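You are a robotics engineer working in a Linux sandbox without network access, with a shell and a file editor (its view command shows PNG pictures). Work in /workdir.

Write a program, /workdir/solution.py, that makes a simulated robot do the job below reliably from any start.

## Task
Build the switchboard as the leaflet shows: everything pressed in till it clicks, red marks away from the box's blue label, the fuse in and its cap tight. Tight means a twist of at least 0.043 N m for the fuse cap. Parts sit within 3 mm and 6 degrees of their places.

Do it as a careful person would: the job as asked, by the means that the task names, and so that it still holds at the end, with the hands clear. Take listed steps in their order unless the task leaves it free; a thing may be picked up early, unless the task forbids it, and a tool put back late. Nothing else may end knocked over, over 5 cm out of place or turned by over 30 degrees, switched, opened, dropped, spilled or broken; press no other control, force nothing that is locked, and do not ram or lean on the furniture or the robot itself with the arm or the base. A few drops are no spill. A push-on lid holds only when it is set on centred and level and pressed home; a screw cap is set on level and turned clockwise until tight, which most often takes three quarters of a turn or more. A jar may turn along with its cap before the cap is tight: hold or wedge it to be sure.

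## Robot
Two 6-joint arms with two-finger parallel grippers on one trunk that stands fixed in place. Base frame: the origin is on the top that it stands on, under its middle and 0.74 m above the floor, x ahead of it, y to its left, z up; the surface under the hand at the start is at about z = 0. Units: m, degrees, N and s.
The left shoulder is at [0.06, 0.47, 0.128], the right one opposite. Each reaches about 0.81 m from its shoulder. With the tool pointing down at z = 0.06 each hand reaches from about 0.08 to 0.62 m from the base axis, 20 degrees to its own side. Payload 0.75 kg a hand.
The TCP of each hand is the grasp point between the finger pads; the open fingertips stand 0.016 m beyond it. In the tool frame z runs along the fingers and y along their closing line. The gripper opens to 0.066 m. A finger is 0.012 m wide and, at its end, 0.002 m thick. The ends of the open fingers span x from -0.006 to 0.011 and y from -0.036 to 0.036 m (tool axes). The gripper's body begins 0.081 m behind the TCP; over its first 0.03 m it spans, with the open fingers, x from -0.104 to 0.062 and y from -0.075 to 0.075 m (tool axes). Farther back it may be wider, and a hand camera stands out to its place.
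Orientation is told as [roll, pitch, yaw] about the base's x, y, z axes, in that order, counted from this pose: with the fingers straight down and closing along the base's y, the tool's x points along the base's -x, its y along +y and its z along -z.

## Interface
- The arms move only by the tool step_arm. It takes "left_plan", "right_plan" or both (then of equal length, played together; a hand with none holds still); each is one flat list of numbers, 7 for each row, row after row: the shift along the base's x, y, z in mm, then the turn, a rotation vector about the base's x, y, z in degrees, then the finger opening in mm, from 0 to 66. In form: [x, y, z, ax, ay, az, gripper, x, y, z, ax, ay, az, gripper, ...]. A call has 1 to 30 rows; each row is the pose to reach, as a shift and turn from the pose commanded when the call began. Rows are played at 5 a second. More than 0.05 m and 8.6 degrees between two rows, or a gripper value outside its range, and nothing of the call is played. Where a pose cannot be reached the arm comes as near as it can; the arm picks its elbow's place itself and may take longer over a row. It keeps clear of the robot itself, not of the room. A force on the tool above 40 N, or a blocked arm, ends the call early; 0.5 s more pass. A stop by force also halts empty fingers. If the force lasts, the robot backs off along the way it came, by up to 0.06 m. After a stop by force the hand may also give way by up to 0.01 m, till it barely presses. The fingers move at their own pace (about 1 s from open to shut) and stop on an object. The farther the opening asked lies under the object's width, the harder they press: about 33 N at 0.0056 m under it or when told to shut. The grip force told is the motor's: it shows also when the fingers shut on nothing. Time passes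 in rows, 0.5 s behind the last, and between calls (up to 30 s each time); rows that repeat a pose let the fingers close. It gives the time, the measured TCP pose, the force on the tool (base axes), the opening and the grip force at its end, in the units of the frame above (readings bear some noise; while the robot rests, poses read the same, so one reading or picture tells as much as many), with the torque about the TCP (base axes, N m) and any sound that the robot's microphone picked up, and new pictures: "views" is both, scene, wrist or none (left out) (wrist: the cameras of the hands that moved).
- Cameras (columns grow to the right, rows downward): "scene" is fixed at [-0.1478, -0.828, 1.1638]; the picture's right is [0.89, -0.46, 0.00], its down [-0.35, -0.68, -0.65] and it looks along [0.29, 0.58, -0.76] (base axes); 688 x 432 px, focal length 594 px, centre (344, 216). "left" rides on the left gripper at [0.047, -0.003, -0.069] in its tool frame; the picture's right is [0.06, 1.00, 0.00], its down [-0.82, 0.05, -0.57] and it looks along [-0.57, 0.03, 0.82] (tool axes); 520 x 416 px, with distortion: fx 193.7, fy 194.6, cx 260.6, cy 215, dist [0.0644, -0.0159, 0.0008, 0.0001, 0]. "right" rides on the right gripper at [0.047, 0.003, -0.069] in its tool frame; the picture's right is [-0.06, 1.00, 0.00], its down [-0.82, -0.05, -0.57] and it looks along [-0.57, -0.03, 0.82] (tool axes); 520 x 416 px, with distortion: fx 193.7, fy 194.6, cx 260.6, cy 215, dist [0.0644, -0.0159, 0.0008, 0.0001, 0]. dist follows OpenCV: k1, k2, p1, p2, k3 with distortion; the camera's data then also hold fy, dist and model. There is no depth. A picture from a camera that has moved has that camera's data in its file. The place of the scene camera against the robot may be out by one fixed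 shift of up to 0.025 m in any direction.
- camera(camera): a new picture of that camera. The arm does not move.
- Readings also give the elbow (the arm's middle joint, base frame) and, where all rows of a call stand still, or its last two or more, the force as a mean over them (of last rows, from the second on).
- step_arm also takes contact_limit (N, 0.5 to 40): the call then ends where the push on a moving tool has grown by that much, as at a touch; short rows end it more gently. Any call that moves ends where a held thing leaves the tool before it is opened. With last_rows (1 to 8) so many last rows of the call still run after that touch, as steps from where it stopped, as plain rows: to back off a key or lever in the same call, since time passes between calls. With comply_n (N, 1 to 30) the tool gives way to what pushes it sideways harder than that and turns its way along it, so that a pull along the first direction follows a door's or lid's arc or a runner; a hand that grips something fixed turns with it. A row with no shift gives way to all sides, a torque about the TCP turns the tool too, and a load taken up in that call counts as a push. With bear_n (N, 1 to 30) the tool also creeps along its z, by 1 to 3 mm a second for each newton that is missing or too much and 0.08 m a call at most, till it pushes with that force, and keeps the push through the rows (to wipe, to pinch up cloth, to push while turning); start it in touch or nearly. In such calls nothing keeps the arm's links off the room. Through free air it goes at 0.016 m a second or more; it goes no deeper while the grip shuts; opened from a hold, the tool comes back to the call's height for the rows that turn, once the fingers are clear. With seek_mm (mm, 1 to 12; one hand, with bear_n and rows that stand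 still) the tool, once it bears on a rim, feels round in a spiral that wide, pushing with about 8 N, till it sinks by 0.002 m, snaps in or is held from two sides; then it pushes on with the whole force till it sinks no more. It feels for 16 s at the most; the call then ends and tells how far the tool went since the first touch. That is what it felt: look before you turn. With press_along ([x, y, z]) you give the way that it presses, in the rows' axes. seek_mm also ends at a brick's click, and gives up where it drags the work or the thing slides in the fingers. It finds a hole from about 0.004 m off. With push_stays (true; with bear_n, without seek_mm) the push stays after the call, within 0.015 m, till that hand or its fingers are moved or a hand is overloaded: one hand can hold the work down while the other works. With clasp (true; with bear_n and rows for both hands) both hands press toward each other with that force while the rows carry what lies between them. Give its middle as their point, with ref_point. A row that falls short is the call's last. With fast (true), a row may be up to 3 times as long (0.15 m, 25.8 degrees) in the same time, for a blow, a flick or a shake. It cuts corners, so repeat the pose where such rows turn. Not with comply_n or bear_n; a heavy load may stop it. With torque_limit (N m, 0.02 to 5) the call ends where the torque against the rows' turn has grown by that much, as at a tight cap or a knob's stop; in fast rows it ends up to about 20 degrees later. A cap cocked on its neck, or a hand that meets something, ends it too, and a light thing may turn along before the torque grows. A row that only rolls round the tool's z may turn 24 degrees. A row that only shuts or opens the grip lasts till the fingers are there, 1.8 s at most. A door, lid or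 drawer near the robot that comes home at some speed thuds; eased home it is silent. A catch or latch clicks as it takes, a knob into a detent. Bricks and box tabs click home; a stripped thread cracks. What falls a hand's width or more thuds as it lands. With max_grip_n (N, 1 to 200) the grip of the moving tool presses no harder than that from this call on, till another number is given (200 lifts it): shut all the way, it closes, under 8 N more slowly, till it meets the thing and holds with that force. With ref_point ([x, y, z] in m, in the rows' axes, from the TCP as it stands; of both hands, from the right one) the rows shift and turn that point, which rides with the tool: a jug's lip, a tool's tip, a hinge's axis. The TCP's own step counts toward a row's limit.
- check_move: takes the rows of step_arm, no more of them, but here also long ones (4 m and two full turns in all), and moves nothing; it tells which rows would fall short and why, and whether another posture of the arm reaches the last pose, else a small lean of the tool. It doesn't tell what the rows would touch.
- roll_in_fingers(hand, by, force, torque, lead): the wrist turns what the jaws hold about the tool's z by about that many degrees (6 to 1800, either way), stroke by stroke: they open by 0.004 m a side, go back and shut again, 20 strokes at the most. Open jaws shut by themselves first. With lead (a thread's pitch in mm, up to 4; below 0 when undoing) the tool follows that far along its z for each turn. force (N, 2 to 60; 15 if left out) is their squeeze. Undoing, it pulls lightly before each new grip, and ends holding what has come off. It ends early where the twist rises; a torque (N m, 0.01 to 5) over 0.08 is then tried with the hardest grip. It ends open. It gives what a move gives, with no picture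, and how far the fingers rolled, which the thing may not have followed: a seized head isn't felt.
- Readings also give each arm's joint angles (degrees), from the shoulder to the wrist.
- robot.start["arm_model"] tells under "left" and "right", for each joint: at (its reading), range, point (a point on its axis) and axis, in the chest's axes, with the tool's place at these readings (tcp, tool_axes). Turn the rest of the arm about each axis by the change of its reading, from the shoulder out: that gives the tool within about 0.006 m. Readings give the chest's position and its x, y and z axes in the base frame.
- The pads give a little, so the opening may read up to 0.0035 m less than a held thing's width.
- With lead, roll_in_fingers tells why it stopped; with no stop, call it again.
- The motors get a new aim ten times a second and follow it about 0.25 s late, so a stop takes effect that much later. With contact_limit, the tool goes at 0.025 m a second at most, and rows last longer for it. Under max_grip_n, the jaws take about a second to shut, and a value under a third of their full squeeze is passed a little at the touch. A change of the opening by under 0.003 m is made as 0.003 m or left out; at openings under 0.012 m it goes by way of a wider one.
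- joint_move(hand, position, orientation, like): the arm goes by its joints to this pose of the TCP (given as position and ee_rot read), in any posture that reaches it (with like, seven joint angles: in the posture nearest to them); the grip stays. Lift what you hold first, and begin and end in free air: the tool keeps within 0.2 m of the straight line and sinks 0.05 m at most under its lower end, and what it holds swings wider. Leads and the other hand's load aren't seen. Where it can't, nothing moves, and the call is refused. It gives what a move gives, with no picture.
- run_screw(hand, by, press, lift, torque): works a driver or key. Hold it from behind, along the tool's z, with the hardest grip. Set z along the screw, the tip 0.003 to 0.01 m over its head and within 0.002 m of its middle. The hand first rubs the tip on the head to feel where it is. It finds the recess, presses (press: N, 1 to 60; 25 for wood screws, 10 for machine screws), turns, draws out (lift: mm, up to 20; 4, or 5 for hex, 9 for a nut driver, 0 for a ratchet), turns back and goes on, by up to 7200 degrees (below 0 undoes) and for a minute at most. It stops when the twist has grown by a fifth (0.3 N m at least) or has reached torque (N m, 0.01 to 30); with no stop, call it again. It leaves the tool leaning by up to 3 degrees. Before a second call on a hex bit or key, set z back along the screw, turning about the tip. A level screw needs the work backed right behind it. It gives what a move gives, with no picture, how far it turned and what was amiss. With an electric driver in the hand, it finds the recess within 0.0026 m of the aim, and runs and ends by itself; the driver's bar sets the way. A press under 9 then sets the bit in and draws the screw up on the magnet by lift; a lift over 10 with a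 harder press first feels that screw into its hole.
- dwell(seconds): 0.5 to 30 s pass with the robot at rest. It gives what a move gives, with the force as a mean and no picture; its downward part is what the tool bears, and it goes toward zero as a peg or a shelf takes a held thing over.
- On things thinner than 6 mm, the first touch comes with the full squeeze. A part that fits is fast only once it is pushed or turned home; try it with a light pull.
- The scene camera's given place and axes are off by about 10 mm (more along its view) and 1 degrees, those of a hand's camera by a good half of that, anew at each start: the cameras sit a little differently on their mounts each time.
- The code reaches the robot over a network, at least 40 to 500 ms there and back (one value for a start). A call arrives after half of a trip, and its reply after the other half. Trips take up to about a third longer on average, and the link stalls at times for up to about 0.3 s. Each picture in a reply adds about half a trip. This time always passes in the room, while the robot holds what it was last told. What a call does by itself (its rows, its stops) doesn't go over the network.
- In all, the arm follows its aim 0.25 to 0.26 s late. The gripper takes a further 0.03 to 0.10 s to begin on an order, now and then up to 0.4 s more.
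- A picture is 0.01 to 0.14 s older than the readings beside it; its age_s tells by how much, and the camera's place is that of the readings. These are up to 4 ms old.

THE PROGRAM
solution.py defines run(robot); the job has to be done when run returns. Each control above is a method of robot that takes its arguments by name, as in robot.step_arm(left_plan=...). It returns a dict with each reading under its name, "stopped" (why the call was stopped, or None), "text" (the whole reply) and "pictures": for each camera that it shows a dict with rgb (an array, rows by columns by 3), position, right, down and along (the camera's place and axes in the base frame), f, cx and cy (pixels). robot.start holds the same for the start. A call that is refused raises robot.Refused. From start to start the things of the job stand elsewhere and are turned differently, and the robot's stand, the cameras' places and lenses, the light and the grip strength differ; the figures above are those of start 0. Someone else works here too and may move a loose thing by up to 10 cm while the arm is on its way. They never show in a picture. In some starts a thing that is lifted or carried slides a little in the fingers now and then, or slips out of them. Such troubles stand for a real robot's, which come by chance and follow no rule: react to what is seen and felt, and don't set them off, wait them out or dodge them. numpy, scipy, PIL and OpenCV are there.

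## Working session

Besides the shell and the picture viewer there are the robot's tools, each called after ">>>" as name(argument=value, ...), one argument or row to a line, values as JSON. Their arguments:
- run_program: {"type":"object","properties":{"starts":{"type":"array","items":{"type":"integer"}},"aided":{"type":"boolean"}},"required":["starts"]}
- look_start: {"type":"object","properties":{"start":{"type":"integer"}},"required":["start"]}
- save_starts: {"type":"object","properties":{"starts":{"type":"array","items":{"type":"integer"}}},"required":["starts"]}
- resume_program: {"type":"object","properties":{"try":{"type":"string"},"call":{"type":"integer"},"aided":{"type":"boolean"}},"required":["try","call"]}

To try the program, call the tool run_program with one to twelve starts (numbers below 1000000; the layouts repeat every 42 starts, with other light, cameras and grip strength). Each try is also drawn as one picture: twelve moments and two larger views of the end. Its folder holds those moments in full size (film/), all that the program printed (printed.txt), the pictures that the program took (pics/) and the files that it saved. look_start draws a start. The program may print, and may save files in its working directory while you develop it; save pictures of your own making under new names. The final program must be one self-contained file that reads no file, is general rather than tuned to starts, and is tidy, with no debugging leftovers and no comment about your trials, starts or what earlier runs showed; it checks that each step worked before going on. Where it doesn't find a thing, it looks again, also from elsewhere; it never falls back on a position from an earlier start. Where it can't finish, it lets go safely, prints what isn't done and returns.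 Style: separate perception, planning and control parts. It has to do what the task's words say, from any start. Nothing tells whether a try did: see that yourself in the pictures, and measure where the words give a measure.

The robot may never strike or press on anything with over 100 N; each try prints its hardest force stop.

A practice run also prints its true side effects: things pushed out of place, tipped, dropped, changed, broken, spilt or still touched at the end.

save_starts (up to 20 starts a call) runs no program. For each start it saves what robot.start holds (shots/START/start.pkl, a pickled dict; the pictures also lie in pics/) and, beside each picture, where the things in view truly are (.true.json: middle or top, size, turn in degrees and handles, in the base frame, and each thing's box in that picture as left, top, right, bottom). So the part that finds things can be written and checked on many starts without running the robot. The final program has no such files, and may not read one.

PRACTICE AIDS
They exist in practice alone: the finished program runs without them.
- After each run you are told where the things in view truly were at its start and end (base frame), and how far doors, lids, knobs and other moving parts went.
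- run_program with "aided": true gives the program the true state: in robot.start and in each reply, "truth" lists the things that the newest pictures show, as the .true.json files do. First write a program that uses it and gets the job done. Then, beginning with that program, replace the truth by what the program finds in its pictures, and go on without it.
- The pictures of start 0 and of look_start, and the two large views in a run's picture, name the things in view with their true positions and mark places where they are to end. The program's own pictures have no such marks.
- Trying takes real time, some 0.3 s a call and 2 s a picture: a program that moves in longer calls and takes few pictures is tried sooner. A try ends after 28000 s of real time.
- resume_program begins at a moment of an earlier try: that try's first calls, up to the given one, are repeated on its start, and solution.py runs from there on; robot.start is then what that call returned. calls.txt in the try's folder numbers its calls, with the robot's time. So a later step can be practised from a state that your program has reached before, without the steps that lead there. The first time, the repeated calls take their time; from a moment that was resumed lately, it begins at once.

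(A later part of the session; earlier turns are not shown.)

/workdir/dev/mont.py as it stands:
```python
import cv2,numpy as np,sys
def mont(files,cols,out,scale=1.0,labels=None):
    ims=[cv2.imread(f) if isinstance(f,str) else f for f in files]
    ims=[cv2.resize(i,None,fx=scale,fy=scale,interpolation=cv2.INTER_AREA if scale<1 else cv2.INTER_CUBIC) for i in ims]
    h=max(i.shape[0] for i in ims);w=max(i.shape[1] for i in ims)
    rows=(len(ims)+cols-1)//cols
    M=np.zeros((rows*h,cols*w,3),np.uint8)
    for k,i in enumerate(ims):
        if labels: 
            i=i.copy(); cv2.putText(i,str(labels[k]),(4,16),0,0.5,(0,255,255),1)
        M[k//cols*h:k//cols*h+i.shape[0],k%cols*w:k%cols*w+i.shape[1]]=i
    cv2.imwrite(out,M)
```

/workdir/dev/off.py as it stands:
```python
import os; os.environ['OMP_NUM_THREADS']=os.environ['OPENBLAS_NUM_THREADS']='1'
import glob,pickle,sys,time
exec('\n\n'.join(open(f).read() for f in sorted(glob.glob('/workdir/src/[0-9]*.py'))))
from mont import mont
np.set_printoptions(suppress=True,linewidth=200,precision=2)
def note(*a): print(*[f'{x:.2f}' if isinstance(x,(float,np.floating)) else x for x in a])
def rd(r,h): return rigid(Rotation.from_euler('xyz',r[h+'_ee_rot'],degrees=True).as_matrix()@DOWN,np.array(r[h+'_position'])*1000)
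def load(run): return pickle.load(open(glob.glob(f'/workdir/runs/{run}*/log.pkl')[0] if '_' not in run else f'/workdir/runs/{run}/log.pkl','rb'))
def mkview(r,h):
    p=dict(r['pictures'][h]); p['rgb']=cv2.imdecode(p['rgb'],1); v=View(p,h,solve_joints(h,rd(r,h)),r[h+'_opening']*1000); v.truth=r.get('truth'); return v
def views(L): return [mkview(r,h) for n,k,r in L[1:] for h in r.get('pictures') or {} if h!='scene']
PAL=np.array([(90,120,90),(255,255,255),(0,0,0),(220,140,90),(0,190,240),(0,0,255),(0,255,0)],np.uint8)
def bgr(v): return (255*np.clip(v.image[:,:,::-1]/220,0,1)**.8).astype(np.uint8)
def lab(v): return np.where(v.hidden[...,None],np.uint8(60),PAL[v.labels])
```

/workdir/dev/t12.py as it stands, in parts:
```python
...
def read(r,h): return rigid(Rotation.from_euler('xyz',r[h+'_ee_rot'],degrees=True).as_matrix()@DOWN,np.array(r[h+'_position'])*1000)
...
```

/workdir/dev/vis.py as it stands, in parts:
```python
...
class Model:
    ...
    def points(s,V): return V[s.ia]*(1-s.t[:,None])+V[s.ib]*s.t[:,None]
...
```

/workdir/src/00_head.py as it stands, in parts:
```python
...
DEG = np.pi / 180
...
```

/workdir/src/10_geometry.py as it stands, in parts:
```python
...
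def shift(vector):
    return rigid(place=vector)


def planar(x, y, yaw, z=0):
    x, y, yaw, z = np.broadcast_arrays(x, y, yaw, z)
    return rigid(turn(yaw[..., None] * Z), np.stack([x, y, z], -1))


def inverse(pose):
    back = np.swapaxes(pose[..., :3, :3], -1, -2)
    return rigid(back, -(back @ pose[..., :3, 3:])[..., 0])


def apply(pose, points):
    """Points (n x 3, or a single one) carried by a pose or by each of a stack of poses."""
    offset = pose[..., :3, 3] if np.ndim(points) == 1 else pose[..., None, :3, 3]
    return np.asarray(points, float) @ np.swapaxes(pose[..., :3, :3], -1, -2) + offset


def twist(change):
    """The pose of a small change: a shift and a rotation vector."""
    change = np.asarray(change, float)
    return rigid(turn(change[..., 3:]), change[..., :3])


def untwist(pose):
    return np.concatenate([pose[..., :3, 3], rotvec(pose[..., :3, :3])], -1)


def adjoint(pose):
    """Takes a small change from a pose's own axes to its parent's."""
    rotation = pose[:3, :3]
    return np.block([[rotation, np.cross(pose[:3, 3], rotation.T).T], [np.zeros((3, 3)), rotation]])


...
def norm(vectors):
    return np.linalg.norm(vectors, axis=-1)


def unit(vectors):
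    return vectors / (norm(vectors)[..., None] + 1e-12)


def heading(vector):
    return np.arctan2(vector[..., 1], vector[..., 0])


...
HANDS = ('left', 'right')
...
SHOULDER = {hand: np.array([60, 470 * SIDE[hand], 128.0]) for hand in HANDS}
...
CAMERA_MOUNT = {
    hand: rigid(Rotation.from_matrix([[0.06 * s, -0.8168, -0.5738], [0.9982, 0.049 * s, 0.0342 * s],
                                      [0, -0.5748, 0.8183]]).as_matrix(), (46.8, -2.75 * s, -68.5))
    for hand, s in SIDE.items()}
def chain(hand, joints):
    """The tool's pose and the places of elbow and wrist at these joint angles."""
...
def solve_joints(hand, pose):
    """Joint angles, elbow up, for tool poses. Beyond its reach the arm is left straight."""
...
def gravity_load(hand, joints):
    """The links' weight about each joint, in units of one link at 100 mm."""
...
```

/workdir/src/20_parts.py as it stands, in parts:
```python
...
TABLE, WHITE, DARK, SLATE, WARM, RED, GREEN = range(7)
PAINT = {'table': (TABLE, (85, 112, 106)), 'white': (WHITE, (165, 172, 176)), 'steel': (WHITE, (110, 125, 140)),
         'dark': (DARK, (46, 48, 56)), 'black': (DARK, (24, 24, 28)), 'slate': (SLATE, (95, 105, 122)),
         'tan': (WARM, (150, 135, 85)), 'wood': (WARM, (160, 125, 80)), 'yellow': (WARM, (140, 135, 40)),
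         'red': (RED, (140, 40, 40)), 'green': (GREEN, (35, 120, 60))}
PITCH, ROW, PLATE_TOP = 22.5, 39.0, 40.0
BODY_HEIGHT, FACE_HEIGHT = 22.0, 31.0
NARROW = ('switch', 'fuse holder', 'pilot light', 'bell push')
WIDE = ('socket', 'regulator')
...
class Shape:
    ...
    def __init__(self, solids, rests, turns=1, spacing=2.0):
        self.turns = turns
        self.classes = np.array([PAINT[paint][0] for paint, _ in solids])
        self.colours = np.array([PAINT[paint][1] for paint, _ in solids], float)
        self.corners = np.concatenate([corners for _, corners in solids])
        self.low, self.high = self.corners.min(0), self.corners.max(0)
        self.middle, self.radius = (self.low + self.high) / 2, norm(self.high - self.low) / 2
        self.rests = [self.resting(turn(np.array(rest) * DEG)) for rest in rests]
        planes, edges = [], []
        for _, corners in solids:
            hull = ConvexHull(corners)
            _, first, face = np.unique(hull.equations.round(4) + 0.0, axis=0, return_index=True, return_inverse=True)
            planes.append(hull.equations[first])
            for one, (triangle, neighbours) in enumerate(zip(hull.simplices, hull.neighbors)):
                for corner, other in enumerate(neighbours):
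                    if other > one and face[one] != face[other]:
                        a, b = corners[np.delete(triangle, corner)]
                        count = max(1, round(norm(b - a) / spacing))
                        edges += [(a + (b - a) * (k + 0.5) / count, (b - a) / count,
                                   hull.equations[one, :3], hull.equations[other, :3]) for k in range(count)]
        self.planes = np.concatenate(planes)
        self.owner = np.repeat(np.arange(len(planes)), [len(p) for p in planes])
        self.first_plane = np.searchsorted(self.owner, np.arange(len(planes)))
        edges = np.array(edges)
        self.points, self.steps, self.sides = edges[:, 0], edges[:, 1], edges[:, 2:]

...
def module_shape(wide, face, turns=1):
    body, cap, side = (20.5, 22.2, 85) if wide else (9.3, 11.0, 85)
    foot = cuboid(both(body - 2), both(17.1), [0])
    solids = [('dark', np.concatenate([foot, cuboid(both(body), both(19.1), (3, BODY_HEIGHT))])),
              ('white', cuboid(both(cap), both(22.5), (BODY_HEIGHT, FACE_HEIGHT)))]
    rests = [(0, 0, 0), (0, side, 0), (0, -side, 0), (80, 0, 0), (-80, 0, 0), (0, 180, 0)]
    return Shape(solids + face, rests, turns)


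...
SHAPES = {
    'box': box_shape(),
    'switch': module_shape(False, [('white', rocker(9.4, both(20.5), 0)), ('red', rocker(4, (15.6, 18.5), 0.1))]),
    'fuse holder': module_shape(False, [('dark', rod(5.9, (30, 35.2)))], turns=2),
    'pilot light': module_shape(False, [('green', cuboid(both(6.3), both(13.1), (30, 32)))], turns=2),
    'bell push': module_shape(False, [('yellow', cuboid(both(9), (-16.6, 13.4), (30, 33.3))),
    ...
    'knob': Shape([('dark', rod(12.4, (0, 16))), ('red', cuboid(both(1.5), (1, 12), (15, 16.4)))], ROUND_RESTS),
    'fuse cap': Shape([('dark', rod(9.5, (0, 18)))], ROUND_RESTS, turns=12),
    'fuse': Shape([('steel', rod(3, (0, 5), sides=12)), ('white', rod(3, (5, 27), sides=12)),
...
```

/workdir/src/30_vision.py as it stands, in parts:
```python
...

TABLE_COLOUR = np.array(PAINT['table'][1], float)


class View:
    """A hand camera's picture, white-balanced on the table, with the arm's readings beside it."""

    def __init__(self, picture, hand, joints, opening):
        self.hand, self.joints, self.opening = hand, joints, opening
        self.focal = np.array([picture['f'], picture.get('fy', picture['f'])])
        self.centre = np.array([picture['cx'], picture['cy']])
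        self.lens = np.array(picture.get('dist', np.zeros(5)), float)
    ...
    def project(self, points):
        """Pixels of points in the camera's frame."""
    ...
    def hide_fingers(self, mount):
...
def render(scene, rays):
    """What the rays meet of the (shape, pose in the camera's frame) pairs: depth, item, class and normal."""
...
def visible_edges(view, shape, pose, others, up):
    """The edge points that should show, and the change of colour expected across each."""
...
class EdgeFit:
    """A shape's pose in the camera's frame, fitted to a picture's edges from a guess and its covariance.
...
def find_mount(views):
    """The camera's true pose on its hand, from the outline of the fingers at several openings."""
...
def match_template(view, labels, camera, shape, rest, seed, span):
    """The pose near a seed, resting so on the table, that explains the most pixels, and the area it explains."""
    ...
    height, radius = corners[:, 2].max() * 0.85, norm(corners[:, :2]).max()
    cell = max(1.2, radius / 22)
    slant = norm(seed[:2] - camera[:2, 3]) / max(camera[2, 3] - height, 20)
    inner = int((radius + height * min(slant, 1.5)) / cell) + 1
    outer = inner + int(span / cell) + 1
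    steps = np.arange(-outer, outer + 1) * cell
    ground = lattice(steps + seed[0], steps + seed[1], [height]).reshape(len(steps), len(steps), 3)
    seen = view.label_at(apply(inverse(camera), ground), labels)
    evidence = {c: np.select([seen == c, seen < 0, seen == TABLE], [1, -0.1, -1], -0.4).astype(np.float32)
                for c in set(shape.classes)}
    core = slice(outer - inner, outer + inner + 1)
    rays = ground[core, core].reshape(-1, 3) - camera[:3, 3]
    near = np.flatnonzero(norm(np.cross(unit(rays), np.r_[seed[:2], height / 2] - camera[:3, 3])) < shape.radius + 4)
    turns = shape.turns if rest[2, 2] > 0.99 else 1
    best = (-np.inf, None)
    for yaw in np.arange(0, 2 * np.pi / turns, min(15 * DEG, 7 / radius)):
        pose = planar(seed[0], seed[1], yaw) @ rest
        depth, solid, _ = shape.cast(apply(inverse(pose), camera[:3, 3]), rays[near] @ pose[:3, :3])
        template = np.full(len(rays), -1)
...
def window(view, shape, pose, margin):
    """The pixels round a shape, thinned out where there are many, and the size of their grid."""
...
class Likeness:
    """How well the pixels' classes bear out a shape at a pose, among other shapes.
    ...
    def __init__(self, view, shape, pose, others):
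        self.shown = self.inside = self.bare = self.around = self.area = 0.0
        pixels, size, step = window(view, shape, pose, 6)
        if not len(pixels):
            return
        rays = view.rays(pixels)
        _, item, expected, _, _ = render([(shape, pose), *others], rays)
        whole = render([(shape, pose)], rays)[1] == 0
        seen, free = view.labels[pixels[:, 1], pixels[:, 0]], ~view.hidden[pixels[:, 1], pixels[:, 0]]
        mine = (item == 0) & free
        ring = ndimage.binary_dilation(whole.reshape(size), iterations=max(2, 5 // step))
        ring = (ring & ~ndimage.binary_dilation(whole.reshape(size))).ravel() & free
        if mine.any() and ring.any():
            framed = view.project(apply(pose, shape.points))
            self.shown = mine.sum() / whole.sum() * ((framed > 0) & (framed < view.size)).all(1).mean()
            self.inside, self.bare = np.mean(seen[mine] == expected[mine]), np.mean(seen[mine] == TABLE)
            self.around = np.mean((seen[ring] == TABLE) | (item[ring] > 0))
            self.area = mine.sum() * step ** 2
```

View /workdir/dev/m1.png

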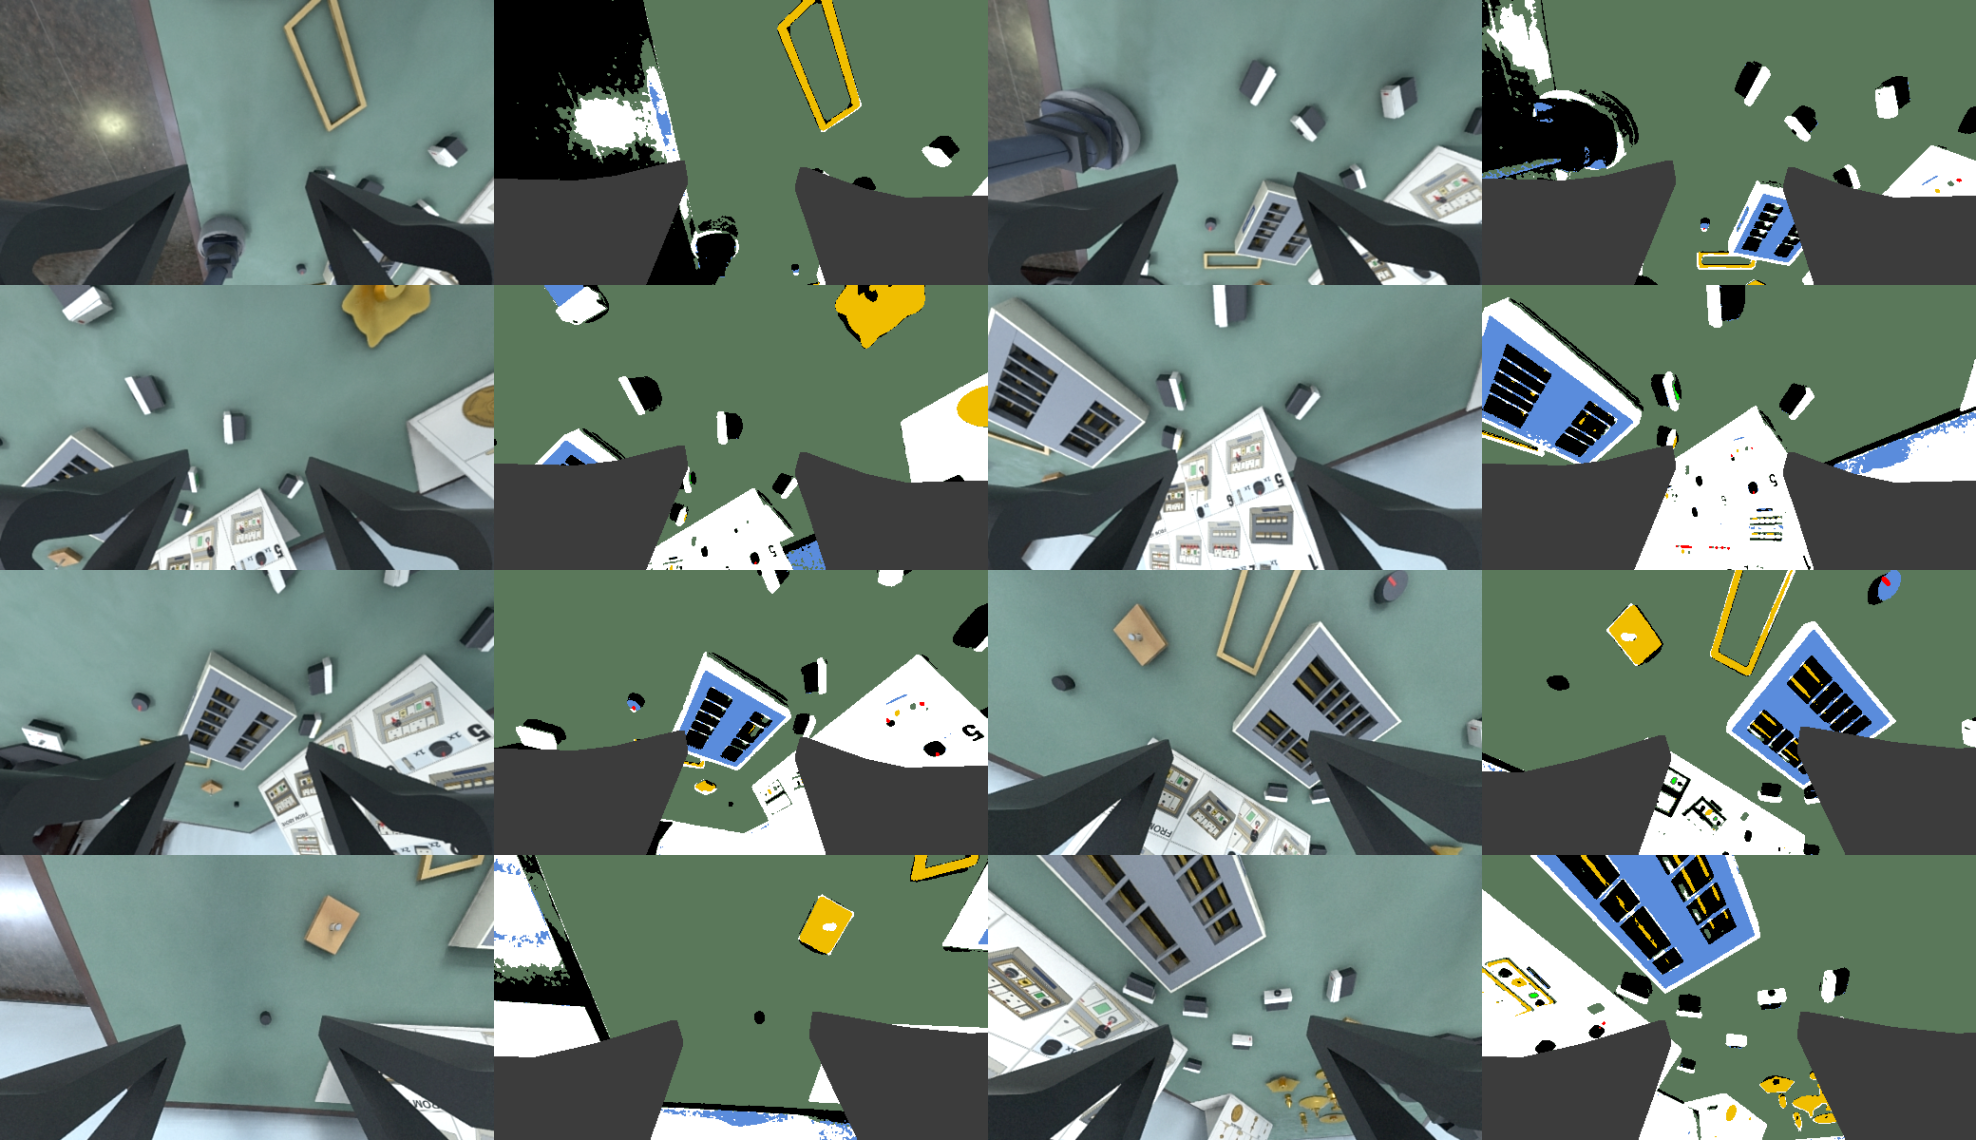

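```bash
cd /workdir/src; python - <<'E'
p='20_parts.py'; t=open(p).read()
t=t.replace("""        self.corners = np.concatenate([corners for _, corners in solids])
""","""        self.solids = [corners for _, corners in solids]
        self.corners = np.concatenate(self.solids)
""").replace("for _, corners in solids:\n            hull","for corners in self.solids:\n            hull")
t=t.replace("""    body, cap, side = (20.5, 22.2, 85) if wide else (9.3, 11.0, 85)""","""    body, cap = (20.5, 22.2) if wide else (9.3, 11.0)""").replace("(0, side, 0), (0, -side, 0)","(0, 85, 0), (0, -85, 0)")
open(p,'w').write(t)
p='30_vision.py'; t=open(p).read()
t=t.replace("""TABLE_COLOUR = np.array(PAINT['table'][1], float)
""","""TABLE_COLOUR = np.array(PAINT['table'][1], float)
# How far a pixel's class (columns) speaks for the class that is expected there (rows).
SUPPORT = np.array([[1.0, -0.5, -0.3, -0.5, -1.0, -1.0, -1.0],
                    [-1.0, 1.0, -0.6, 0.0, -0.6, -0.6, -0.6],
                    [-1.0, -0.4, 1.0, 0.8, -0.2, -0.6, -0.6],
                    [-1.0, 0.1, 0.0, 1.0, -0.6, -0.6, -0.6],
                    [-1.0, -0.2, 0.0, -0.6, 1.0, 0.3, -0.6],
                    [-1.0, -0.3, -0.3, -0.3, 0.3, 3.0, -0.6],
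                    [-0.3, -0.6, -0.3, -0.6, -0.6, -0.6, 1.5]], np.float32)
""")
t=t.replace("""    evidence = {c: np.select([seen == c, seen < 0, seen == TABLE], [1, -0.1, -1], -0.4).astype(np.float32)
                for c in set(shape.classes)}
""","""    evidence = {c: np.where(seen < 0, np.float32(-0.1), SUPPORT[c, seen]) for c in set(shape.classes)}
""")
t=t.replace("np.mean(seen[mine] == expected[mine])","np.mean(SUPPORT[expected[mine], seen[mine]] > 0.5)")
t+='''

def variant_support(view, variants, others):
    """For each of several (shape, pose) pairs in one place, the pixels' support where they would look different."""
    pixels, _, step = window(view, *variants[0], 4)
    pixels = pixels[~view.hidden[pixels[:, 1], pixels[:, 0]]]
    rays, seen = view.rays(pixels), view.labels[pixels[:, 1], pixels[:, 0]]
    behind = render(others, rays)[0]
    depths, items, expected = np.swapaxes([render([variant], rays)[:3] for variant in variants], 0, 1)
    telling = (items == 0).all(0) & (depths.max(0) < behind)
    return SUPPORT[expected[:, telling].astype(int), seen[telling]].sum(1) * step ** 2
'''
open(p,'w').write(t)
E
cat > 35_world.py <<'E'
# ======================================================================================================
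# Perception: the map of the things, and the arms' errors
# ======================================================================================================

def spread(shifts, turns):
    """A covariance from standard deviations in mm and degrees."""
    return np.diag(np.r_[np.broadcast_to(shifts, 3), np.broadcast_to(turns, 3) * DEG] ** 2.0)


def turned(covariance, rotation):
    """A covariance in its parent's axes, told in those of a frame that is turned so."""
    both_parts = np.kron(np.eye(2), rotation[:3, :3].T)
    return both_parts @ covariance @ both_parts.T


# An arm's errors: its joints' zeros, the flex of joints 2 to 5, the pose of its base and that of its hand.
ARM_DOUBT = np.r_[np.array([1.2, 1.2, 1, 2.2, 2.2, 3, 0.12, 0.12, 0.4, 0.4]) * DEG,
                  5, 5, 4, np.full(3, 0.9 * DEG), 0.8, 0.5, 0.8, np.full(3, 0.3 * DEG)]
ARM_DRIFT = np.r_[np.array([0.01, 0.01, 0.01, 0.02, 0.02, 0.02]) * DEG, np.zeros(4), 0.05, 0.05, 0.05, np.zeros(9)]
HAND_OFFSET = np.array([0.9, 0, 0.6, 0, -0.2 * DEG, 0])
PICTURE_NOISE = spread(0.15, 0.07)

# Kinds that share an outline, and into how many turns about its axis such a part fits it.
LOOKALIKES = {kind: (kinds, turns) for kinds, turns in ((NARROW, 2), (WIDE, 4), (('knob',), 18), (('box',), 2))
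              for kind in kinds}
# What a patch of colour may be: its classes, its height, its least and greatest area, and the kinds.
CLUES = [((WHITE,), 22, 110, 4200, ('fuse holder', 'socket')), ((WARM,), 10, 500, 3800, ('frame', 'block')),
         ((DARK, SLATE, RED), 12, 170, 1300, ('knob', 'fuse cap')), ((WHITE,), 4, 50, 330, ('fuse',))]


class Thing:
    """A part. Its pose is told from its parent: the table (None), another thing, or a hand."""

    def __init__(self, kind, cells):
        self.kind, self.cells = kind, cells
        self.pose, self.parent, self.sightings, self.seen_in = np.eye(4), None, 0, None
        kinds, turns = LOOKALIKES.get(kind, ((kind,), 1))
        self.kinds, self.votes = kinds, np.zeros((len(kinds), turns))

    @property
    def shape(self):
        return SHAPES[self.kind]

    @property
    def kind_margin(self):
        best = np.sort(self.votes.max(1))
        return best[-1] - best[-2] if len(best) > 1 else np.inf

    @property
    def turn_margin(self):
        votes = self.votes[self.kinds.index(self.kind)]
        return np.inf if self.shape.turns > 1 else votes[0] - votes[len(votes) // 4 or 1:len(votes) * 3 // 4 + 1].max()


class World:
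    """One Kalman filter over the arms' errors and the things' poses, fed by the hand cameras."""

    def __init__(self):
        count = len(ARM_DOUBT)
        self.errors = {hand: np.r_[np.zeros(count - 6), HAND_OFFSET] for hand in HANDS}
        self.arm_cells = {hand: np.arange(count) + count * k for k, hand in enumerate(HANDS)}
        self.covariance = np.diag(np.tile(ARM_DOUBT, 2) ** 2)
        self.mounts, self.things, self.box = dict(CAMERA_MOUNT), [], None

    def hand_pose(self, hand, joints, errors=None):
        """Where the hand truly is at these joint readings."""
        errors = self.errors[hand] if errors is None else errors
        flex = np.zeros(errors.shape[:-1] + (6,))
        flex[..., 1:5] = errors[..., 6:10]
        pose = chain(hand, joints + errors[..., :6] + flex * gravity_load(hand, joints))[0]
        return self._base(hand, errors) @ pose @ twist(errors[..., 16:])

    def joints_for(self, hand, poses):
        """The joint readings at which the hand is truly at these poses."""
        errors = self.errors[hand]
        joints = solve_joints(hand, inverse(self._base(hand, errors)) @ poses @ inverse(twist(errors[16:]))) - errors[:6]
        return joints - np.r_[0, errors[6:10], 0] * gravity_load(hand, joints)

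    @staticmethod
    def _base(hand, errors):
        return shift(SHOULDER[hand]) @ twist(errors[..., 10:16]) @ shift(-SHOULDER[hand])

    def camera(self, view):
        return self.hand_pose(view.hand, view.joints) @ self.mounts[view.hand]

    def pose_of(self, thing):
        """The pose on the table of a thing that isn't held."""
        return thing.pose if thing.parent is None else self.pose_of(thing.parent) @ thing.pose

    def standing(self):
        return [thing for thing in self.things if thing.parent not in HANDS]

    def add(self, kind, pose, covariance=None, parent=None):
        taken = {thing.cells[0] for thing in self.things}
        first = next(cell for cell in itertools.count(2 * len(ARM_DOUBT), 6) if cell not in taken)
        self.covariance = np.pad(self.covariance, (0, max(0, first + 6 - len(self.covariance))))
        thing = Thing(kind, np.arange(first, first + 6))
        self.things.append(thing)
        self.put(thing, pose, covariance, parent)
        return thing

    def put(self, thing, pose, covariance=None, parent=None):
        """Starts a thing's pose anew. The covariance is in the parent's axes; by default it lies on the table."""
        if covariance is None:
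            covariance = spread((25, 25, 0.25), (0.4, 0.4, 25))
        thing.pose, thing.parent = pose, parent
        self.covariance[thing.cells] = self.covariance[:, thing.cells] = 0
        self.loosen(thing, covariance)

    def loosen(self, thing, covariance):
        self.covariance[np.ix_(thing.cells, thing.cells)] += turned(covariance, thing.pose)

    def remove(self, thing):
        self.things = [other for other in self.things if thing not in (other, other.parent)]

    def forget_certainty(self):
        """Keeps the estimates but not the trust in them, so that the first pictures can be weighed again."""
        self.covariance[:] = 0
        for cells in self.arm_cells.values():
            self.covariance[cells, cells] = ARM_DOUBT ** 2
        self.put(self.box, self.box.pose, spread((25, 25, 0.05), (0.03, 0.03, 10)))

    def in_camera(self, view, thing):
        if thing.parent == view.hand:
            return inverse(self.mounts[view.hand]) @ thing.pose
        return inverse(self.camera(view)) @ self.pose_of(thing)

    def scene(self, view, without=()):
        """The things as (shape, pose in the camera's frame) pairs."""
        back = inverse(self.camera(view))
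        return [(thing.shape, self.in_camera(view, thing) if thing.parent == view.hand else back @ self.pose_of(thing))
                for thing in self.things if thing not in without and thing.parent in (view.hand, None, *self.things)]

    def _sensitivity(self, view, thing, seen):
        """How a thing's pose in the camera's frame goes with the filter's state, and the noise beside that."""
        slope = np.zeros((6, len(self.covariance)))
        slope[:, thing.cells] = np.eye(6)
        distance = norm(apply(seen, thing.shape.middle))
        blur, sight = distance / view.focal[0], unit(apply(seen, thing.shape.middle)) @ seen[:3, :3]
        noise = spread(0.05 + 0.15 * blur, (0.04 + 0.25 * blur) / thing.shape.radius / DEG)
        noise[:3, :3] += np.outer(sight, sight) * (0.25 * blur * distance / thing.shape.radius) ** 2
        if thing.parent not in HANDS:
            if thing.parent is not None:
                slope[:, thing.parent.cells] = adjoint(inverse(thing.pose))
            errors = self.errors[view.hand]
            nudged = self.hand_pose(view.hand, view.joints, errors + 1e-5 * np.eye(len(errors)))
            moves = untwist(inverse(self.hand_pose(view.hand, view.joints)) @ nudged).T / 1e-5
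            lever = adjoint(inverse(self.mounts[view.hand] @ seen))
            slope[:, self.arm_cells[view.hand]] = -lever @ moves
            noise += lever @ PICTURE_NOISE @ lever.T
        return slope, noise

    def _correct(self, view, thing, fit):
        expected = self.in_camera(view, thing)
        slope, noise = self._sensitivity(view, thing, expected)
        shared = self.covariance @ slope.T
        gain = np.linalg.inv(np.eye(6) + fit.information @ (slope @ shared + noise))
        change = shared @ gain @ (fit.information @ untwist(inverse(expected) @ fit.pose) + fit.pull)
        self.covariance -= shared @ gain @ fit.information @ shared.T
        self.covariance = (self.covariance + self.covariance.T) / 2
        for hand, cells in self.arm_cells.items():
            self.errors[hand] = self.errors[hand] + change[cells]
        for other in self.things:
            other.pose = other.pose @ twist(change[other.cells])
        thing.sightings, thing.seen_in = thing.sightings + 1, view

    def _vote(self, view, thing, fit, others):
        """Weighs the kinds and turns that a thing may have, and takes over the best."""
        turns = thing.votes.shape[1]
        if thing.votes.size == 1 or min(thing.kind_margin, thing.turn_margin) > 150:
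            return
        spins = planar(0, 0, np.arange(turns) * 2 * np.pi / turns)
        variants = [(SHAPES[kind], fit.pose @ spin) for kind in thing.kinds for spin in spins]
        thing.votes += variant_support(view, variants, others).reshape(thing.votes.shape)
        now = thing.votes[thing.kinds.index(thing.kind), 0]
        kind, spin = np.unravel_index(thing.votes.argmax(), thing.votes.shape)
        if thing.votes.max() > now + 0.5 and thing.parent is None:
            thing.kind, thing.votes = thing.kinds[kind], np.roll(thing.votes, -spin, 1)
            thing.pose = thing.pose @ spins[spin]
            change = adjoint(inverse(spins[spin]))
            self.covariance[thing.cells] = change @ self.covariance[thing.cells]
            self.covariance[:, thing.cells] = self.covariance[:, thing.cells] @ change.T
            return spins[spin]

    def measure(self, view, thing, guess=None, search=None):
        """Fits a thing where it is expected, or at a guess. Where that holds, the filter learns from it."""
        others, up = self.scene(view, [thing]), self.camera(view)[2, :3]
        if guess is None:
            guess = self.in_camera(view, thing)
        if search is None:
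            slope, noise = self._sensitivity(view, thing, guess)
            search = slope @ self.covariance @ slope.T + 2 * noise
        fit = EdgeFit(view, thing.shape, guess, search, others, up)
        if fit.score > 0.3:
            spin = self._vote(view, thing, fit, others) if thing.parent is None else None
            if spin is not None:
                nearby = turned(spread(1, (1, 1, 8 if thing.kind == 'knob' else 1)), np.eye(3))
                fit = EdgeFit(view, thing.shape, fit.pose @ spin, nearby, others, up)
        likeness = Likeness(view, thing.shape, fit.pose, others)
        found = fit.score > 0.45 and likeness.inside > 0.5 and fit.score + likeness.inside > 1.15 and fit.length > 25
        note('   measure', thing.kind, found, 'score', fit.score, 'len', int(fit.length), 'in', likeness.inside, 'shown', likeness.shown, 'd', untwist(inverse(self.in_camera(view, thing)) @ fit.pose) / [1, 1, 1, DEG, DEG, DEG]) if VERBOSE or not found else 0  #D
        if found:
            self._correct(view, thing, fit)
        return found

    def prepare(self, view):
        view.hide_fingers(self.mounts[view.hand])
        cells = self.arm_cells[view.hand]
        self.covariance[cells, cells] += ARM_DRIFT ** 2

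    def sweep(self, view, reach=420, thorough=False):
        """Checks all loose things in a picture, drops those that are gone and adds those that are new."""
        doubted = []
        for thing in sorted(self.things, key=lambda thing: -thing.shape.radius):
            if thing.parent is not None or thing not in self.things:
                continue
            seen = self.in_camera(view, thing)
            if norm(seen[:3, 3]) > reach + 2 * thing.shape.radius or seen[2, 3] < 0:
                continue
            likeness = Likeness(view, thing.shape, seen, self.scene(view, [thing]))
            if likeness.shown > (0.25 if thing.shape.radius > 60 else 0.7) and not self.measure(view, thing):
                if thing is not self.box and likeness.bare > 0.55:
                    note('  gone', thing.kind, thing.pose[:3, 3])  #D
                    self.remove(thing)
                elif thing is not self.box:
                    doubted.append(thing)
        self.discover(view, doubted, reach, thorough)

    def unexplained(self, view, without=()):
        """The pixels' classes, with -1 where a known thing or a finger shows."""
        mask = np.zeros(view.labels.shape, np.uint8)
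        for shape, pose in self.scene(view, without):
            for corners in shape.solids:
                corners = apply(pose, corners)
                if corners[:, 2].min() > 10:
                    cv2.fillConvexPoly(mask, cv2.convexHull(np.rint(view.project(corners)).astype(np.int32)), 1)
        return np.where((cv2.dilate(mask, np.ones((5, 5), np.uint8)) > 0) | view.hidden, -1, view.labels)

    def patches(self, view, labels, classes, height, reach):
        """The patches of these classes on the table: each one's middle, area and share of table round it."""
        camera = self.camera(view)
        mask = cv2.morphologyEx(np.isin(labels, classes).astype(np.uint8), cv2.MORPH_OPEN, np.ones((2, 2), np.uint8))
        numbers = ndimage.label(mask)[0]
        for number, area in enumerate(ndimage.find_objects(numbers), 1):
            area = tuple(slice(max(part.start - 6, 0), part.stop + 6) for part in area)
            patch = numbers[area] == number
            if patch.sum() < 25:
                continue
            rays = view.rays(np.argwhere(patch)[:, ::-1] + (area[1].start, area[0].start)) @ camera[:3, :3].T
            depth = (camera[2, 3] - height) / np.maximum(-rays[:, 2], 0.05)
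            middle = np.average(camera[:3, 3] + rays * depth[:, None], axis=0, weights=depth ** 3)
            ring = labels[area][ndimage.binary_dilation(patch, iterations=5) & ~patch]
            distance = norm(middle - camera[:3, 3])
            if distance < min(reach, 2.2 * (camera[2, 3] - height)) and -90 < middle[0] < 740:
                yield middle, (depth ** 3).sum() / (camera[2, 3] - height) / view.focal.prod(), np.mean(ring <= TABLE)

    def discover(self, view, doubted, reach, thorough):
        labels = self.unexplained(view, doubted)
        for classes, height, least, most, kinds in CLUES[:None if thorough else -1]:
            for seed, area, free in list(self.patches(view, labels, classes, height, reach)):
                if not least < area < most or free < 0.25 or min(norm(seed[:2] - base) - r for base, r in FEET) < 0:
                    continue
                camera = self.camera(view)
                options = [match_template(view, labels, camera, SHAPES[kind], rest, seed, 8 + SHAPES[kind].radius / 2)
                           + (kind,) for kind in kinds for rest in likely_rests(kind, thorough)]
                options.sort(key=lambda option: -option[0])
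                for worth, pose, kind in options[:2]:
                    if worth > max(0.5 * least, 0.75 * options[0][0]) and self._adopt(view, kind, pose, doubted):
                        labels = self.unexplained(view, doubted)
                        break

    def _adopt(self, view, kind, pose, doubted):
        """Takes a guessed thing into the map if its edges and colours bear it out."""
        camera, shape, others = self.camera(view), SHAPES[kind], self.scene(view, doubted)
        search = turned(spread((2.5, 2.5, 1.5), (0.7, 0.7, 170 / shape.radius)), pose)
        fit = EdgeFit(view, shape, inverse(camera) @ pose, search, others, camera[2, :3])
        likeness = Likeness(view, shape, fit.pose, others)
        middle = apply(camera @ fit.pose, shape.middle)
        clashes = [thing for thing in self.standing() if thing.kind != 'frame' != kind
                   and thing.shape.distance(apply(inverse(self.pose_of(thing)), middle)) < 3
                   or thing.kind == 'frame' == kind and norm(self.pose_of(thing)[:3, 3] - middle) < 40]
        good = (fit.score > 0.5 and likeness.inside > 0.55 and fit.score + likeness.inside > 1.3
                and likeness.around > 0.6 and likeness.shown > (0.55 if kind == 'frame' else 0.85))
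        note('  adopt?', kind, good, middle.round(), 'score', fit.score, 'in', likeness.inside, 'around', likeness.around, 'shown', likeness.shown, len(clashes)) if VERBOSE or good else 0  #D
        if not good or any(thing not in doubted for thing in clashes):
            return False
        for thing in clashes:
            self.remove(thing)
        thing = self.add(kind, pose)
        if not self.measure(view, thing, fit.pose, search / 4):
            self.remove(thing)
            return False
        return True

    def find_box(self, view):
        """The best fit of the box to the greatest patch of its plate's colour, as (worth, pose), or None."""
        labels = np.where(view.hidden, -1, view.labels)
        patches = [patch for patch in self.patches(view, labels, (SLATE,), PLATE_TOP, 600)
                   if 4000 < patch[1] < 35000 and 60 < patch[0][0] < 600]
        if patches:
            seed = max(patches, key=lambda patch: patch[1])[0]
            return match_template(view, labels, self.camera(view), SHAPES['box'], np.eye(4), seed, 50)

    def fix_box(self, view, pose):
        """Fits the box from a rough pose in this picture. Neighbouring fits are tried, as its slots repeat."""
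        camera, shape = self.camera(view), SHAPES['box']
        others = self.scene(view, [thing for thing in self.things if self.box in (thing, thing.parent)])
        search = spread((5, 5, 8), (3, 3, 3))
        fits = [EdgeFit(view, shape, inverse(camera) @ pose @ planar(x, 0, yaw), search, others, camera[2, :3])
                for x, yaw in ((0, 0), (-12, 0), (12, 0), (0, np.pi))[:3 if self.box else 4]]
        best = max(fits, key=lambda fit: fit.score)
        note('  fix_box', [round(float(f.score), 2) for f in fits])  #D
        if best.score < 0.55:
            return False
        if self.box is None:
            flat = camera @ best.pose
            self.box = self.add('box', planar(*flat[:2, 3], heading(flat[:, 0])), spread((40, 40, 0.05), (0.03, 0.03, 15)))
        return self.measure(view, self.box, best.pose, spread(1, 0.5))


FEET = [(np.zeros(2), 55)] + [(SHOULDER[hand][:2], 100) for hand in HANDS]


def likely_rests(kind, thorough):
    """The ways of resting that look different: those in which parts are laid out, or all."""
    rests = SHAPES[kind].rests
    if kind == 'fuse':
        return rests[1:]
    if len(rests) == 6:
        return [rests[k] for k in ((0, 1, 3, 5) if thorough else (0, 1) if kind in NARROW else (0,))]
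    return rests[:2 if thorough else 1]


def learn_world(world, views):
    """Finds the box, learns the arms' errors from it, and then maps the other things."""
    for view in views:
        world.prepare(view)
    guesses = [(*guess, view) for view in views for guess in [world.find_box(view)] if guess]
    guesses.sort(key=lambda guess: -guess[0])
    good = []
    for worth, pose, view in guesses:
        if world.box is not None:
            if sum(other.hand == view.hand for other in good) > 1:
                pose = world.box.pose
            else:
                pose = world.find_box(view)[1]
                pose = pose @ planar(0, 0, np.pi * (pose[:3, 0] @ world.box.pose[:3, 0] < 0))
                if norm(pose[:3, 3] - world.box.pose[:3, 3]) > 110 or pose[:3, 0] @ world.box.pose[:3, 0] < 0.9:
                    continue
        if worth > 6000 and world.fix_box(view, pose):
            good.append(view)
    if {view.hand for view in good} != set(HANDS):
        return False
    seen = [world.in_camera(view, world.box) for view in good]
    world.forget_certainty()
    for view, guess in zip(good, seen):
        world.measure(view, world.box, guess, spread(2, 1))
    return True
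E
cat >> ../dev/devtail.py <<'E'
VERBOSE = False
E
cat >> ../dev/off.py <<'E'
VERBOSE=False
NAME={'switchboard box':'box','cartridge fuse':'fuse','switch module':'switch','socket module':'socket','fuse holder module':'fuse holder','pilot light module':'pilot light','bell push module':'bell push','fan regulator module':'regulator','regulator knob':'knob','fuse cap':'fuse cap','cover frame':'frame','fuse block':'block'}
def alltruth(L):
    T={}
    for n,k,r in L:
        for t in r.get('truth',[]):
            if t['name'] in NAME: T[(NAME[t['name']],tuple(t['centre']))]=t
    return [(k[0],np.array(k[1])*1000,t) for k,t in T.items()]
def overlay(w,v,scale=2,things=None):
    img=cv2.resize(bgr(v),None,fx=scale,fy=scale,interpolation=cv2.INTER_CUBIC)
    for t in things or w.things:
        if t.parent in HANDS and t.parent!=v.hand: continue
        M=w.in_camera(v,t); i,_=visible_edges(v,t.shape,M,w.scene(v,[t]),w.camera(v)[2,:3])
        for p in v.project(apply(M,t.shape.points[i])): cv2.circle(img,tuple(int(x) for x in ((p+.5)*scale-.5)*8),6,(0,255,255),-1,cv2.LINE_AA,3)
    return img
E
cat > ../dev/t13.py <<'E'
exec(open('/workdir/dev/off.py').read())
VERBOSE=len(sys.argv)==2
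_n=note
if not VERBOSE: note=lambda *a:0
for run in sys.argv[1:]:
    L=load(run); V=views(L); w=World(); t0=time.time()
    for h in HANDS: w.mounts[h]=find_mount([v for v in V[:6] if v.hand==h])[0]
    S=V[6:]; ok=learn_world(w,S); t1=time.time()
    for k,v in enumerate(S): note('view',k); w.sweep(v)
    print(run,ok,'t',round(t1-t0,1),round(time.time()-t1,1),'n',len(w.things)); T=alltruth(L); o=[]
    for t in w.things:
        c=apply(t.pose,t.shape.middle); k,cc,tt=min(T,key=lambda u:norm(u[1]-c)+5*(u[0]=='fuse'))
        dy=(heading(t.pose[:,1])/DEG-90-tt['yaw']+180/t.shape.turns)%(360/t.shape.turns)-180/t.shape.turns
        o.append(f"{t.kind[:6]}{'' if k==t.kind else '!='+k} {norm((c-cc)[:2]):.0f}mm {dy:.0f}d n{t.sightings} k{min(t.kind_margin,999):.0f} t{min(t.turn_margin,999) if t.votes.size>1 else 0:.0f}")
    print('   ','; '.join(o))
E
cd ../dev; python t13.py 013_start3 | grep -v 'measure.*True' | cut -c1-900 | head -90
```

```text
  fix_box [0.91, 0.91, 0.91, 0.86]
  fix_box [0.9, 0.9, 0.53]
  fix_box [0.96, 0.96, 0.96]
  fix_box [0.93, 0.94, 0.94]
  fix_box [0.88, 0.88, 0.89]
  fix_box [0.86, 0.86, 0.86]
  fix_box [0.95, 0.95, 0.95]
  fix_box [0.88, 0.88, 0.88]
  fix_box [0.97, 0.97, 0.97]
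view 0
  adopt? fuse holder True [195. 130.  11.] score 0.78 in 0.86 around 0.85 shown 1.00 0
  adopt? frame True [172. 299.   7.] score 0.74 in 0.75 around 0.77 shown 0.80 0
  adopt? frame False [314. 566.   5.] score 0.14 in 0.59 around 0.51 shown 1.00 0
  adopt? block False [259. 510.   8.] score 0.18 in 0.55 around 0.99 shown 1.00 0
  adopt? block False [260. 423.   8.] score 0.42 in 0.91 around 0.79 shown 1.00 0
  adopt? frame False [354. 583.   3.] score 0.09 in 0.65 around 0.40 shown 1.00 0
view 1
  adopt? socket False [-71. 248.  15.] score 0.06 in 0.62 around 0.38 shown 1.00 0
  adopt? fuse holder False [-66.  87.  11.] score 0.39 in 0.78 around 0.64 shown 0.55 0
  adopt? knob False [31. 31.  8.] score 0.20 in 0.66 around 0.64 shown 1.00 0
  adopt? fuse cap False [34. 35.  8.] score 0.32 in 0.63 around 0.60 shown 1.00 0
  adopt? knob False [-66.  15.   8.] score 0.13 in 0.58 around 0.25 shown 1.00 0
view 2
  adopt? socket False [-64.  82.  16.] score 0.15 in 0.58 around 0.64 shown 0.98 0
  adopt? fuse holder False [-55.  81.  17.] score 0.14 in 0.67 around 0.62 shown 1.00 0
  adopt? fuse holder True [403. 179.  11.] score 0.82 in 0.85 around 0.91 shown 1.00 0
  adopt? fuse holder True [294. 109.  10.] score 0.82 in 0.90 around 0.96 shown 1.00 0
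  adopt? fuse holder True [431.  50.  11.] score 0.91 in 0.91 around 1.00 shown 0.85 0
  adopt? fuse holder False [-48. -67.  11.] score 0.17 in 0.72 around 0.24 shown 1.00 0
  adopt? fuse cap True [ 201. -134.    9.] score 0.55 in 0.93 around 0.93 shown 1.00 0
view 3
  adopt? fuse holder True [563. 201.  11.] score 0.88 in 0.88 around 0.96 shown 1.00 0
view 4
  adopt? block False [362. 629.   8.] score 0.21 in 0.94 around 0.48 shown 0.69 0
view 5
  adopt? knob False [565. 142.   8.] score 0.31 in 0.58 around 0.46 shown 1.00 0
view 6
  adopt? fuse holder True [487. -22.  11.] score 0.90 in 0.81 around 0.95 shown 0.87 0
view 7
view 8
  adopt? socket True [ 274. -400.   16.] score 1.00 in 0.98 around 0.87 shown 1.00 0
  adopt? socket True [ 220. -518.   16.] score 1.00 in 0.98 around 0.99 shown 1.00 0
  adopt? block True [ 415. -341.    7.] score 0.90 in 0.87 around 0.96 shown 1.00 0
  adopt? knob False [ 118. -690.    8.] score 0.17 in 0.49 around 0.49 shown 1.00 0
view 9
  adopt? fuse holder False [  81. -296.   17.] score 0.78 in 0.96 around 0.61 shown 0.32 0
  adopt? fuse holder False [  81. -294.   11.] score 0.33 in 0.67 around 0.71 shown 0.41 0
  adopt? knob False [  85. -288.    9.] score 0.21 in 0.55 around 0.45 shown 0.72 0
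  adopt? fuse cap False [  92. -289.   10.] score 0.15 in 0.62 around 0.49 shown 0.97 0
view 10
   measure fuse cap False score 0.32 len 40 in 0.82 shown 0.90 d [-1.28 -0.57  1.4  -0.34 -0.04  1.07]
  adopt? socket True [  69. -297.   16.] score 0.66 in 0.95 around 1.00 shown 1.00 0
  adopt? socket False [ -69. -313.   15.] score 0.09 in 0.62 around 0.31 shown 1.00 0
  adopt? frame True [ 290. -246.    5.] score 0.94 in 0.97 around 0.99 shown 0.93 0
  adopt? knob True [ 202. -138.    8.] score 1.00 in 0.83 around 1.00 shown 0.96 1
view 11
view 12
  adopt? socket False [ 552. -166.   15.] score 0.28 in 0.72 around 0.32 shown 1.00 0
  adopt? fuse cap True [ 537. -408.    9.] score 0.70 in 0.83 around 1.00 shown 1.00 0
view 13
  adopt? fuse cap False [ 379. -693.   10.] score 0.29 in 0.39 around 0.19 shown 0.75 0
view 14
  adopt? fuse holder False [ 324. -713.   11.] score 0.05 in 0.60 around 0.24 shown 1.00 0
view 15
  adopt? socket False [ 493. -730.   15.] score 0.04 in 0.76 around 0.40 shown 0.57 0
  adopt? fuse holder False [ 498. -708.   17.] score 0.16 in 0.82 around 0.16 shown 0.81 0
view 16
  adopt? socket False [ 625. -210.   16.] score 0.31 in 0.68 around 0.07 shown 1.00 0
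  adopt? socket False [ 588. -118.   16.] score 0.20 in 0.60 around 0.15 shown 0.98 0
view 17
view 18
013_start3 True t 9.4 7.6 n 15
    box 1mm 0d n27 k999 t217; switch 2mm 1d n5 k188 t17; frame 3mm 0d n3 k999 t0; switch 2mm 180d n4 k126 t4; fuse h 2mm -0d n5 k216 t999; pilot  2mm -0d n5 k63 t999; switch 2mm 180d n3 k7 t0; bell p 2mm -180d n6 k4 t2; socket 1mm 0d n2 k112 t437; socket 1mm 1d n1 k60 t238; block 2mm -0d n4 k999 t0; regula 1mm 0d n1 k146 t79; frame 1mm -0d n3 k999 t0; knob 1mm 2d n3 k999 t177; fuse c 1mm 7d n5 k999 t0
```

```bash
cd /workdir/dev; python t13.py 013_start10 013_start12 013_start18 > o1.txt & python t13.py 013_start23 013_start40 > o2.txt; wait; cat o1.txt o2.txt
```

```text
013_start10 True t 8.6 10.0 n 15
    box 3mm -0d n23 k999 t279; switch 2mm -0d n1 k31 t3; switch 2mm 180d n3 k14 t0; switch 1mm 0d n2 k165 t37; switch!=bell push 2mm 180d n3 k14 t1; regula!=socket 3mm -0d n5 k180 t35; knob 2mm -3d n6 k999 t150; fuse h 3mm -1d n5 k188 t999; pilot  2mm -0d n5 k244 t999; frame 2mm -0d n5 k999 t0; fuse c 2mm 8d n4 k999 t0; frame 5mm -0d n3 k999 t0; block 3mm 0d n4 k999 t0; regula 6mm -91d n2 k152 t4; regula!=socket 4mm 0d n5 k78 t166
013_start12 True t 7.6 5.4 n 14
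    box 10mm 0d n23 k999 t292; switch!=fuse holder 9mm -179d n1 k11 t0; switch 9mm 0d n2 k156 t28; bell p 10mm 0d n4 k270 t47; switch 10mm 180d n7 k227 t-0; frame 10mm 0d n6 k999 t0; switch 9mm 179d n3 k18 t0; pilot  11mm 0d n5 k158 t999; knob 11mm 1d n6 k999 t199; regula!=socket 11mm -90d n3 k115 t3; regula 13mm -180d n2 k171 t5; regula!=socket 12mm 0d n2 k43 t48; block 13mm 0d n1 k999 t0; frame 12mm 0d n4 k999 t0
013_start18 True t 6.1 7.4 n 15
    box 3mm 0d n22 k999 t253; switch 3mm 180d n1 k31 t0; bell p 3mm 0d n2 k390 t101; knob 2mm -1d n5 k999 t206; pilot  3mm 1d n6 k234 t999; switch 2mm 1d n5 k174 t43; fuse h 1mm 0d n5 k134 t999; switch 3mm -0d n6 k333 t20; frame 3mm 1d n4 k999 t0; fuse c 3mm 11d n5 k999 t0; socket 2mm 0d n3 k15 t316; socket 1mm 1d n1 k72 t263; block 1mm -0d n1 k999 t0; regula 2mm 1d n3 k442 t126; frame 2mm 0d n2 k999 t0
013_start23 True t 8.1 7.5 n 15
    box 7mm -0d n24 k999 t185; switch 7mm 0d n7 k218 t4; switch 7mm 179d n2 k6 t0; switch!=pilot light 8mm 180d n1 k8 t0; bell p 7mm -0d n7 k999 t209; fuse h 7mm -0d n6 k363 t999; switch 7mm -0d n5 k121 t4; regula!=socket 7mm 0d n7 k196 t196; frame 7mm 0d n5 k999 t0; regula 6mm 1d n2 k150 t1; regula!=socket 6mm 0d n1 k11 t2; block 6mm -0d n3 k999 t0; knob 7mm -1d n4 k999 t255; fuse c 7mm 1d n5 k999 t0; frame 6mm 0d n6 k999 t0
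013_start40 True t 7.1 6.3 n 14
    box 4mm 1d n22 k999 t230; pilot  3mm 1d n3 k3 t999; switch 4mm -180d n2 k7 t0; switch 3mm -0d n3 k38 t7; regula!=socket 4mm 0d n5 k48 t113; fuse h 3mm -0d n5 k2 t999; fuse c 3mm -5d n4 k999 t0; bell p 4mm 0d n5 k581 t123; frame 4mm 1d n1 k999 t0; knob 4mm -4d n3 k999 t195; regula!=socket 3mm 0d n2 k14 t65; regula 4mm -0d n2 k175 t21; block 4mm -0d n2 k999 t0; frame 5mm 1d n3 k999 t0
```

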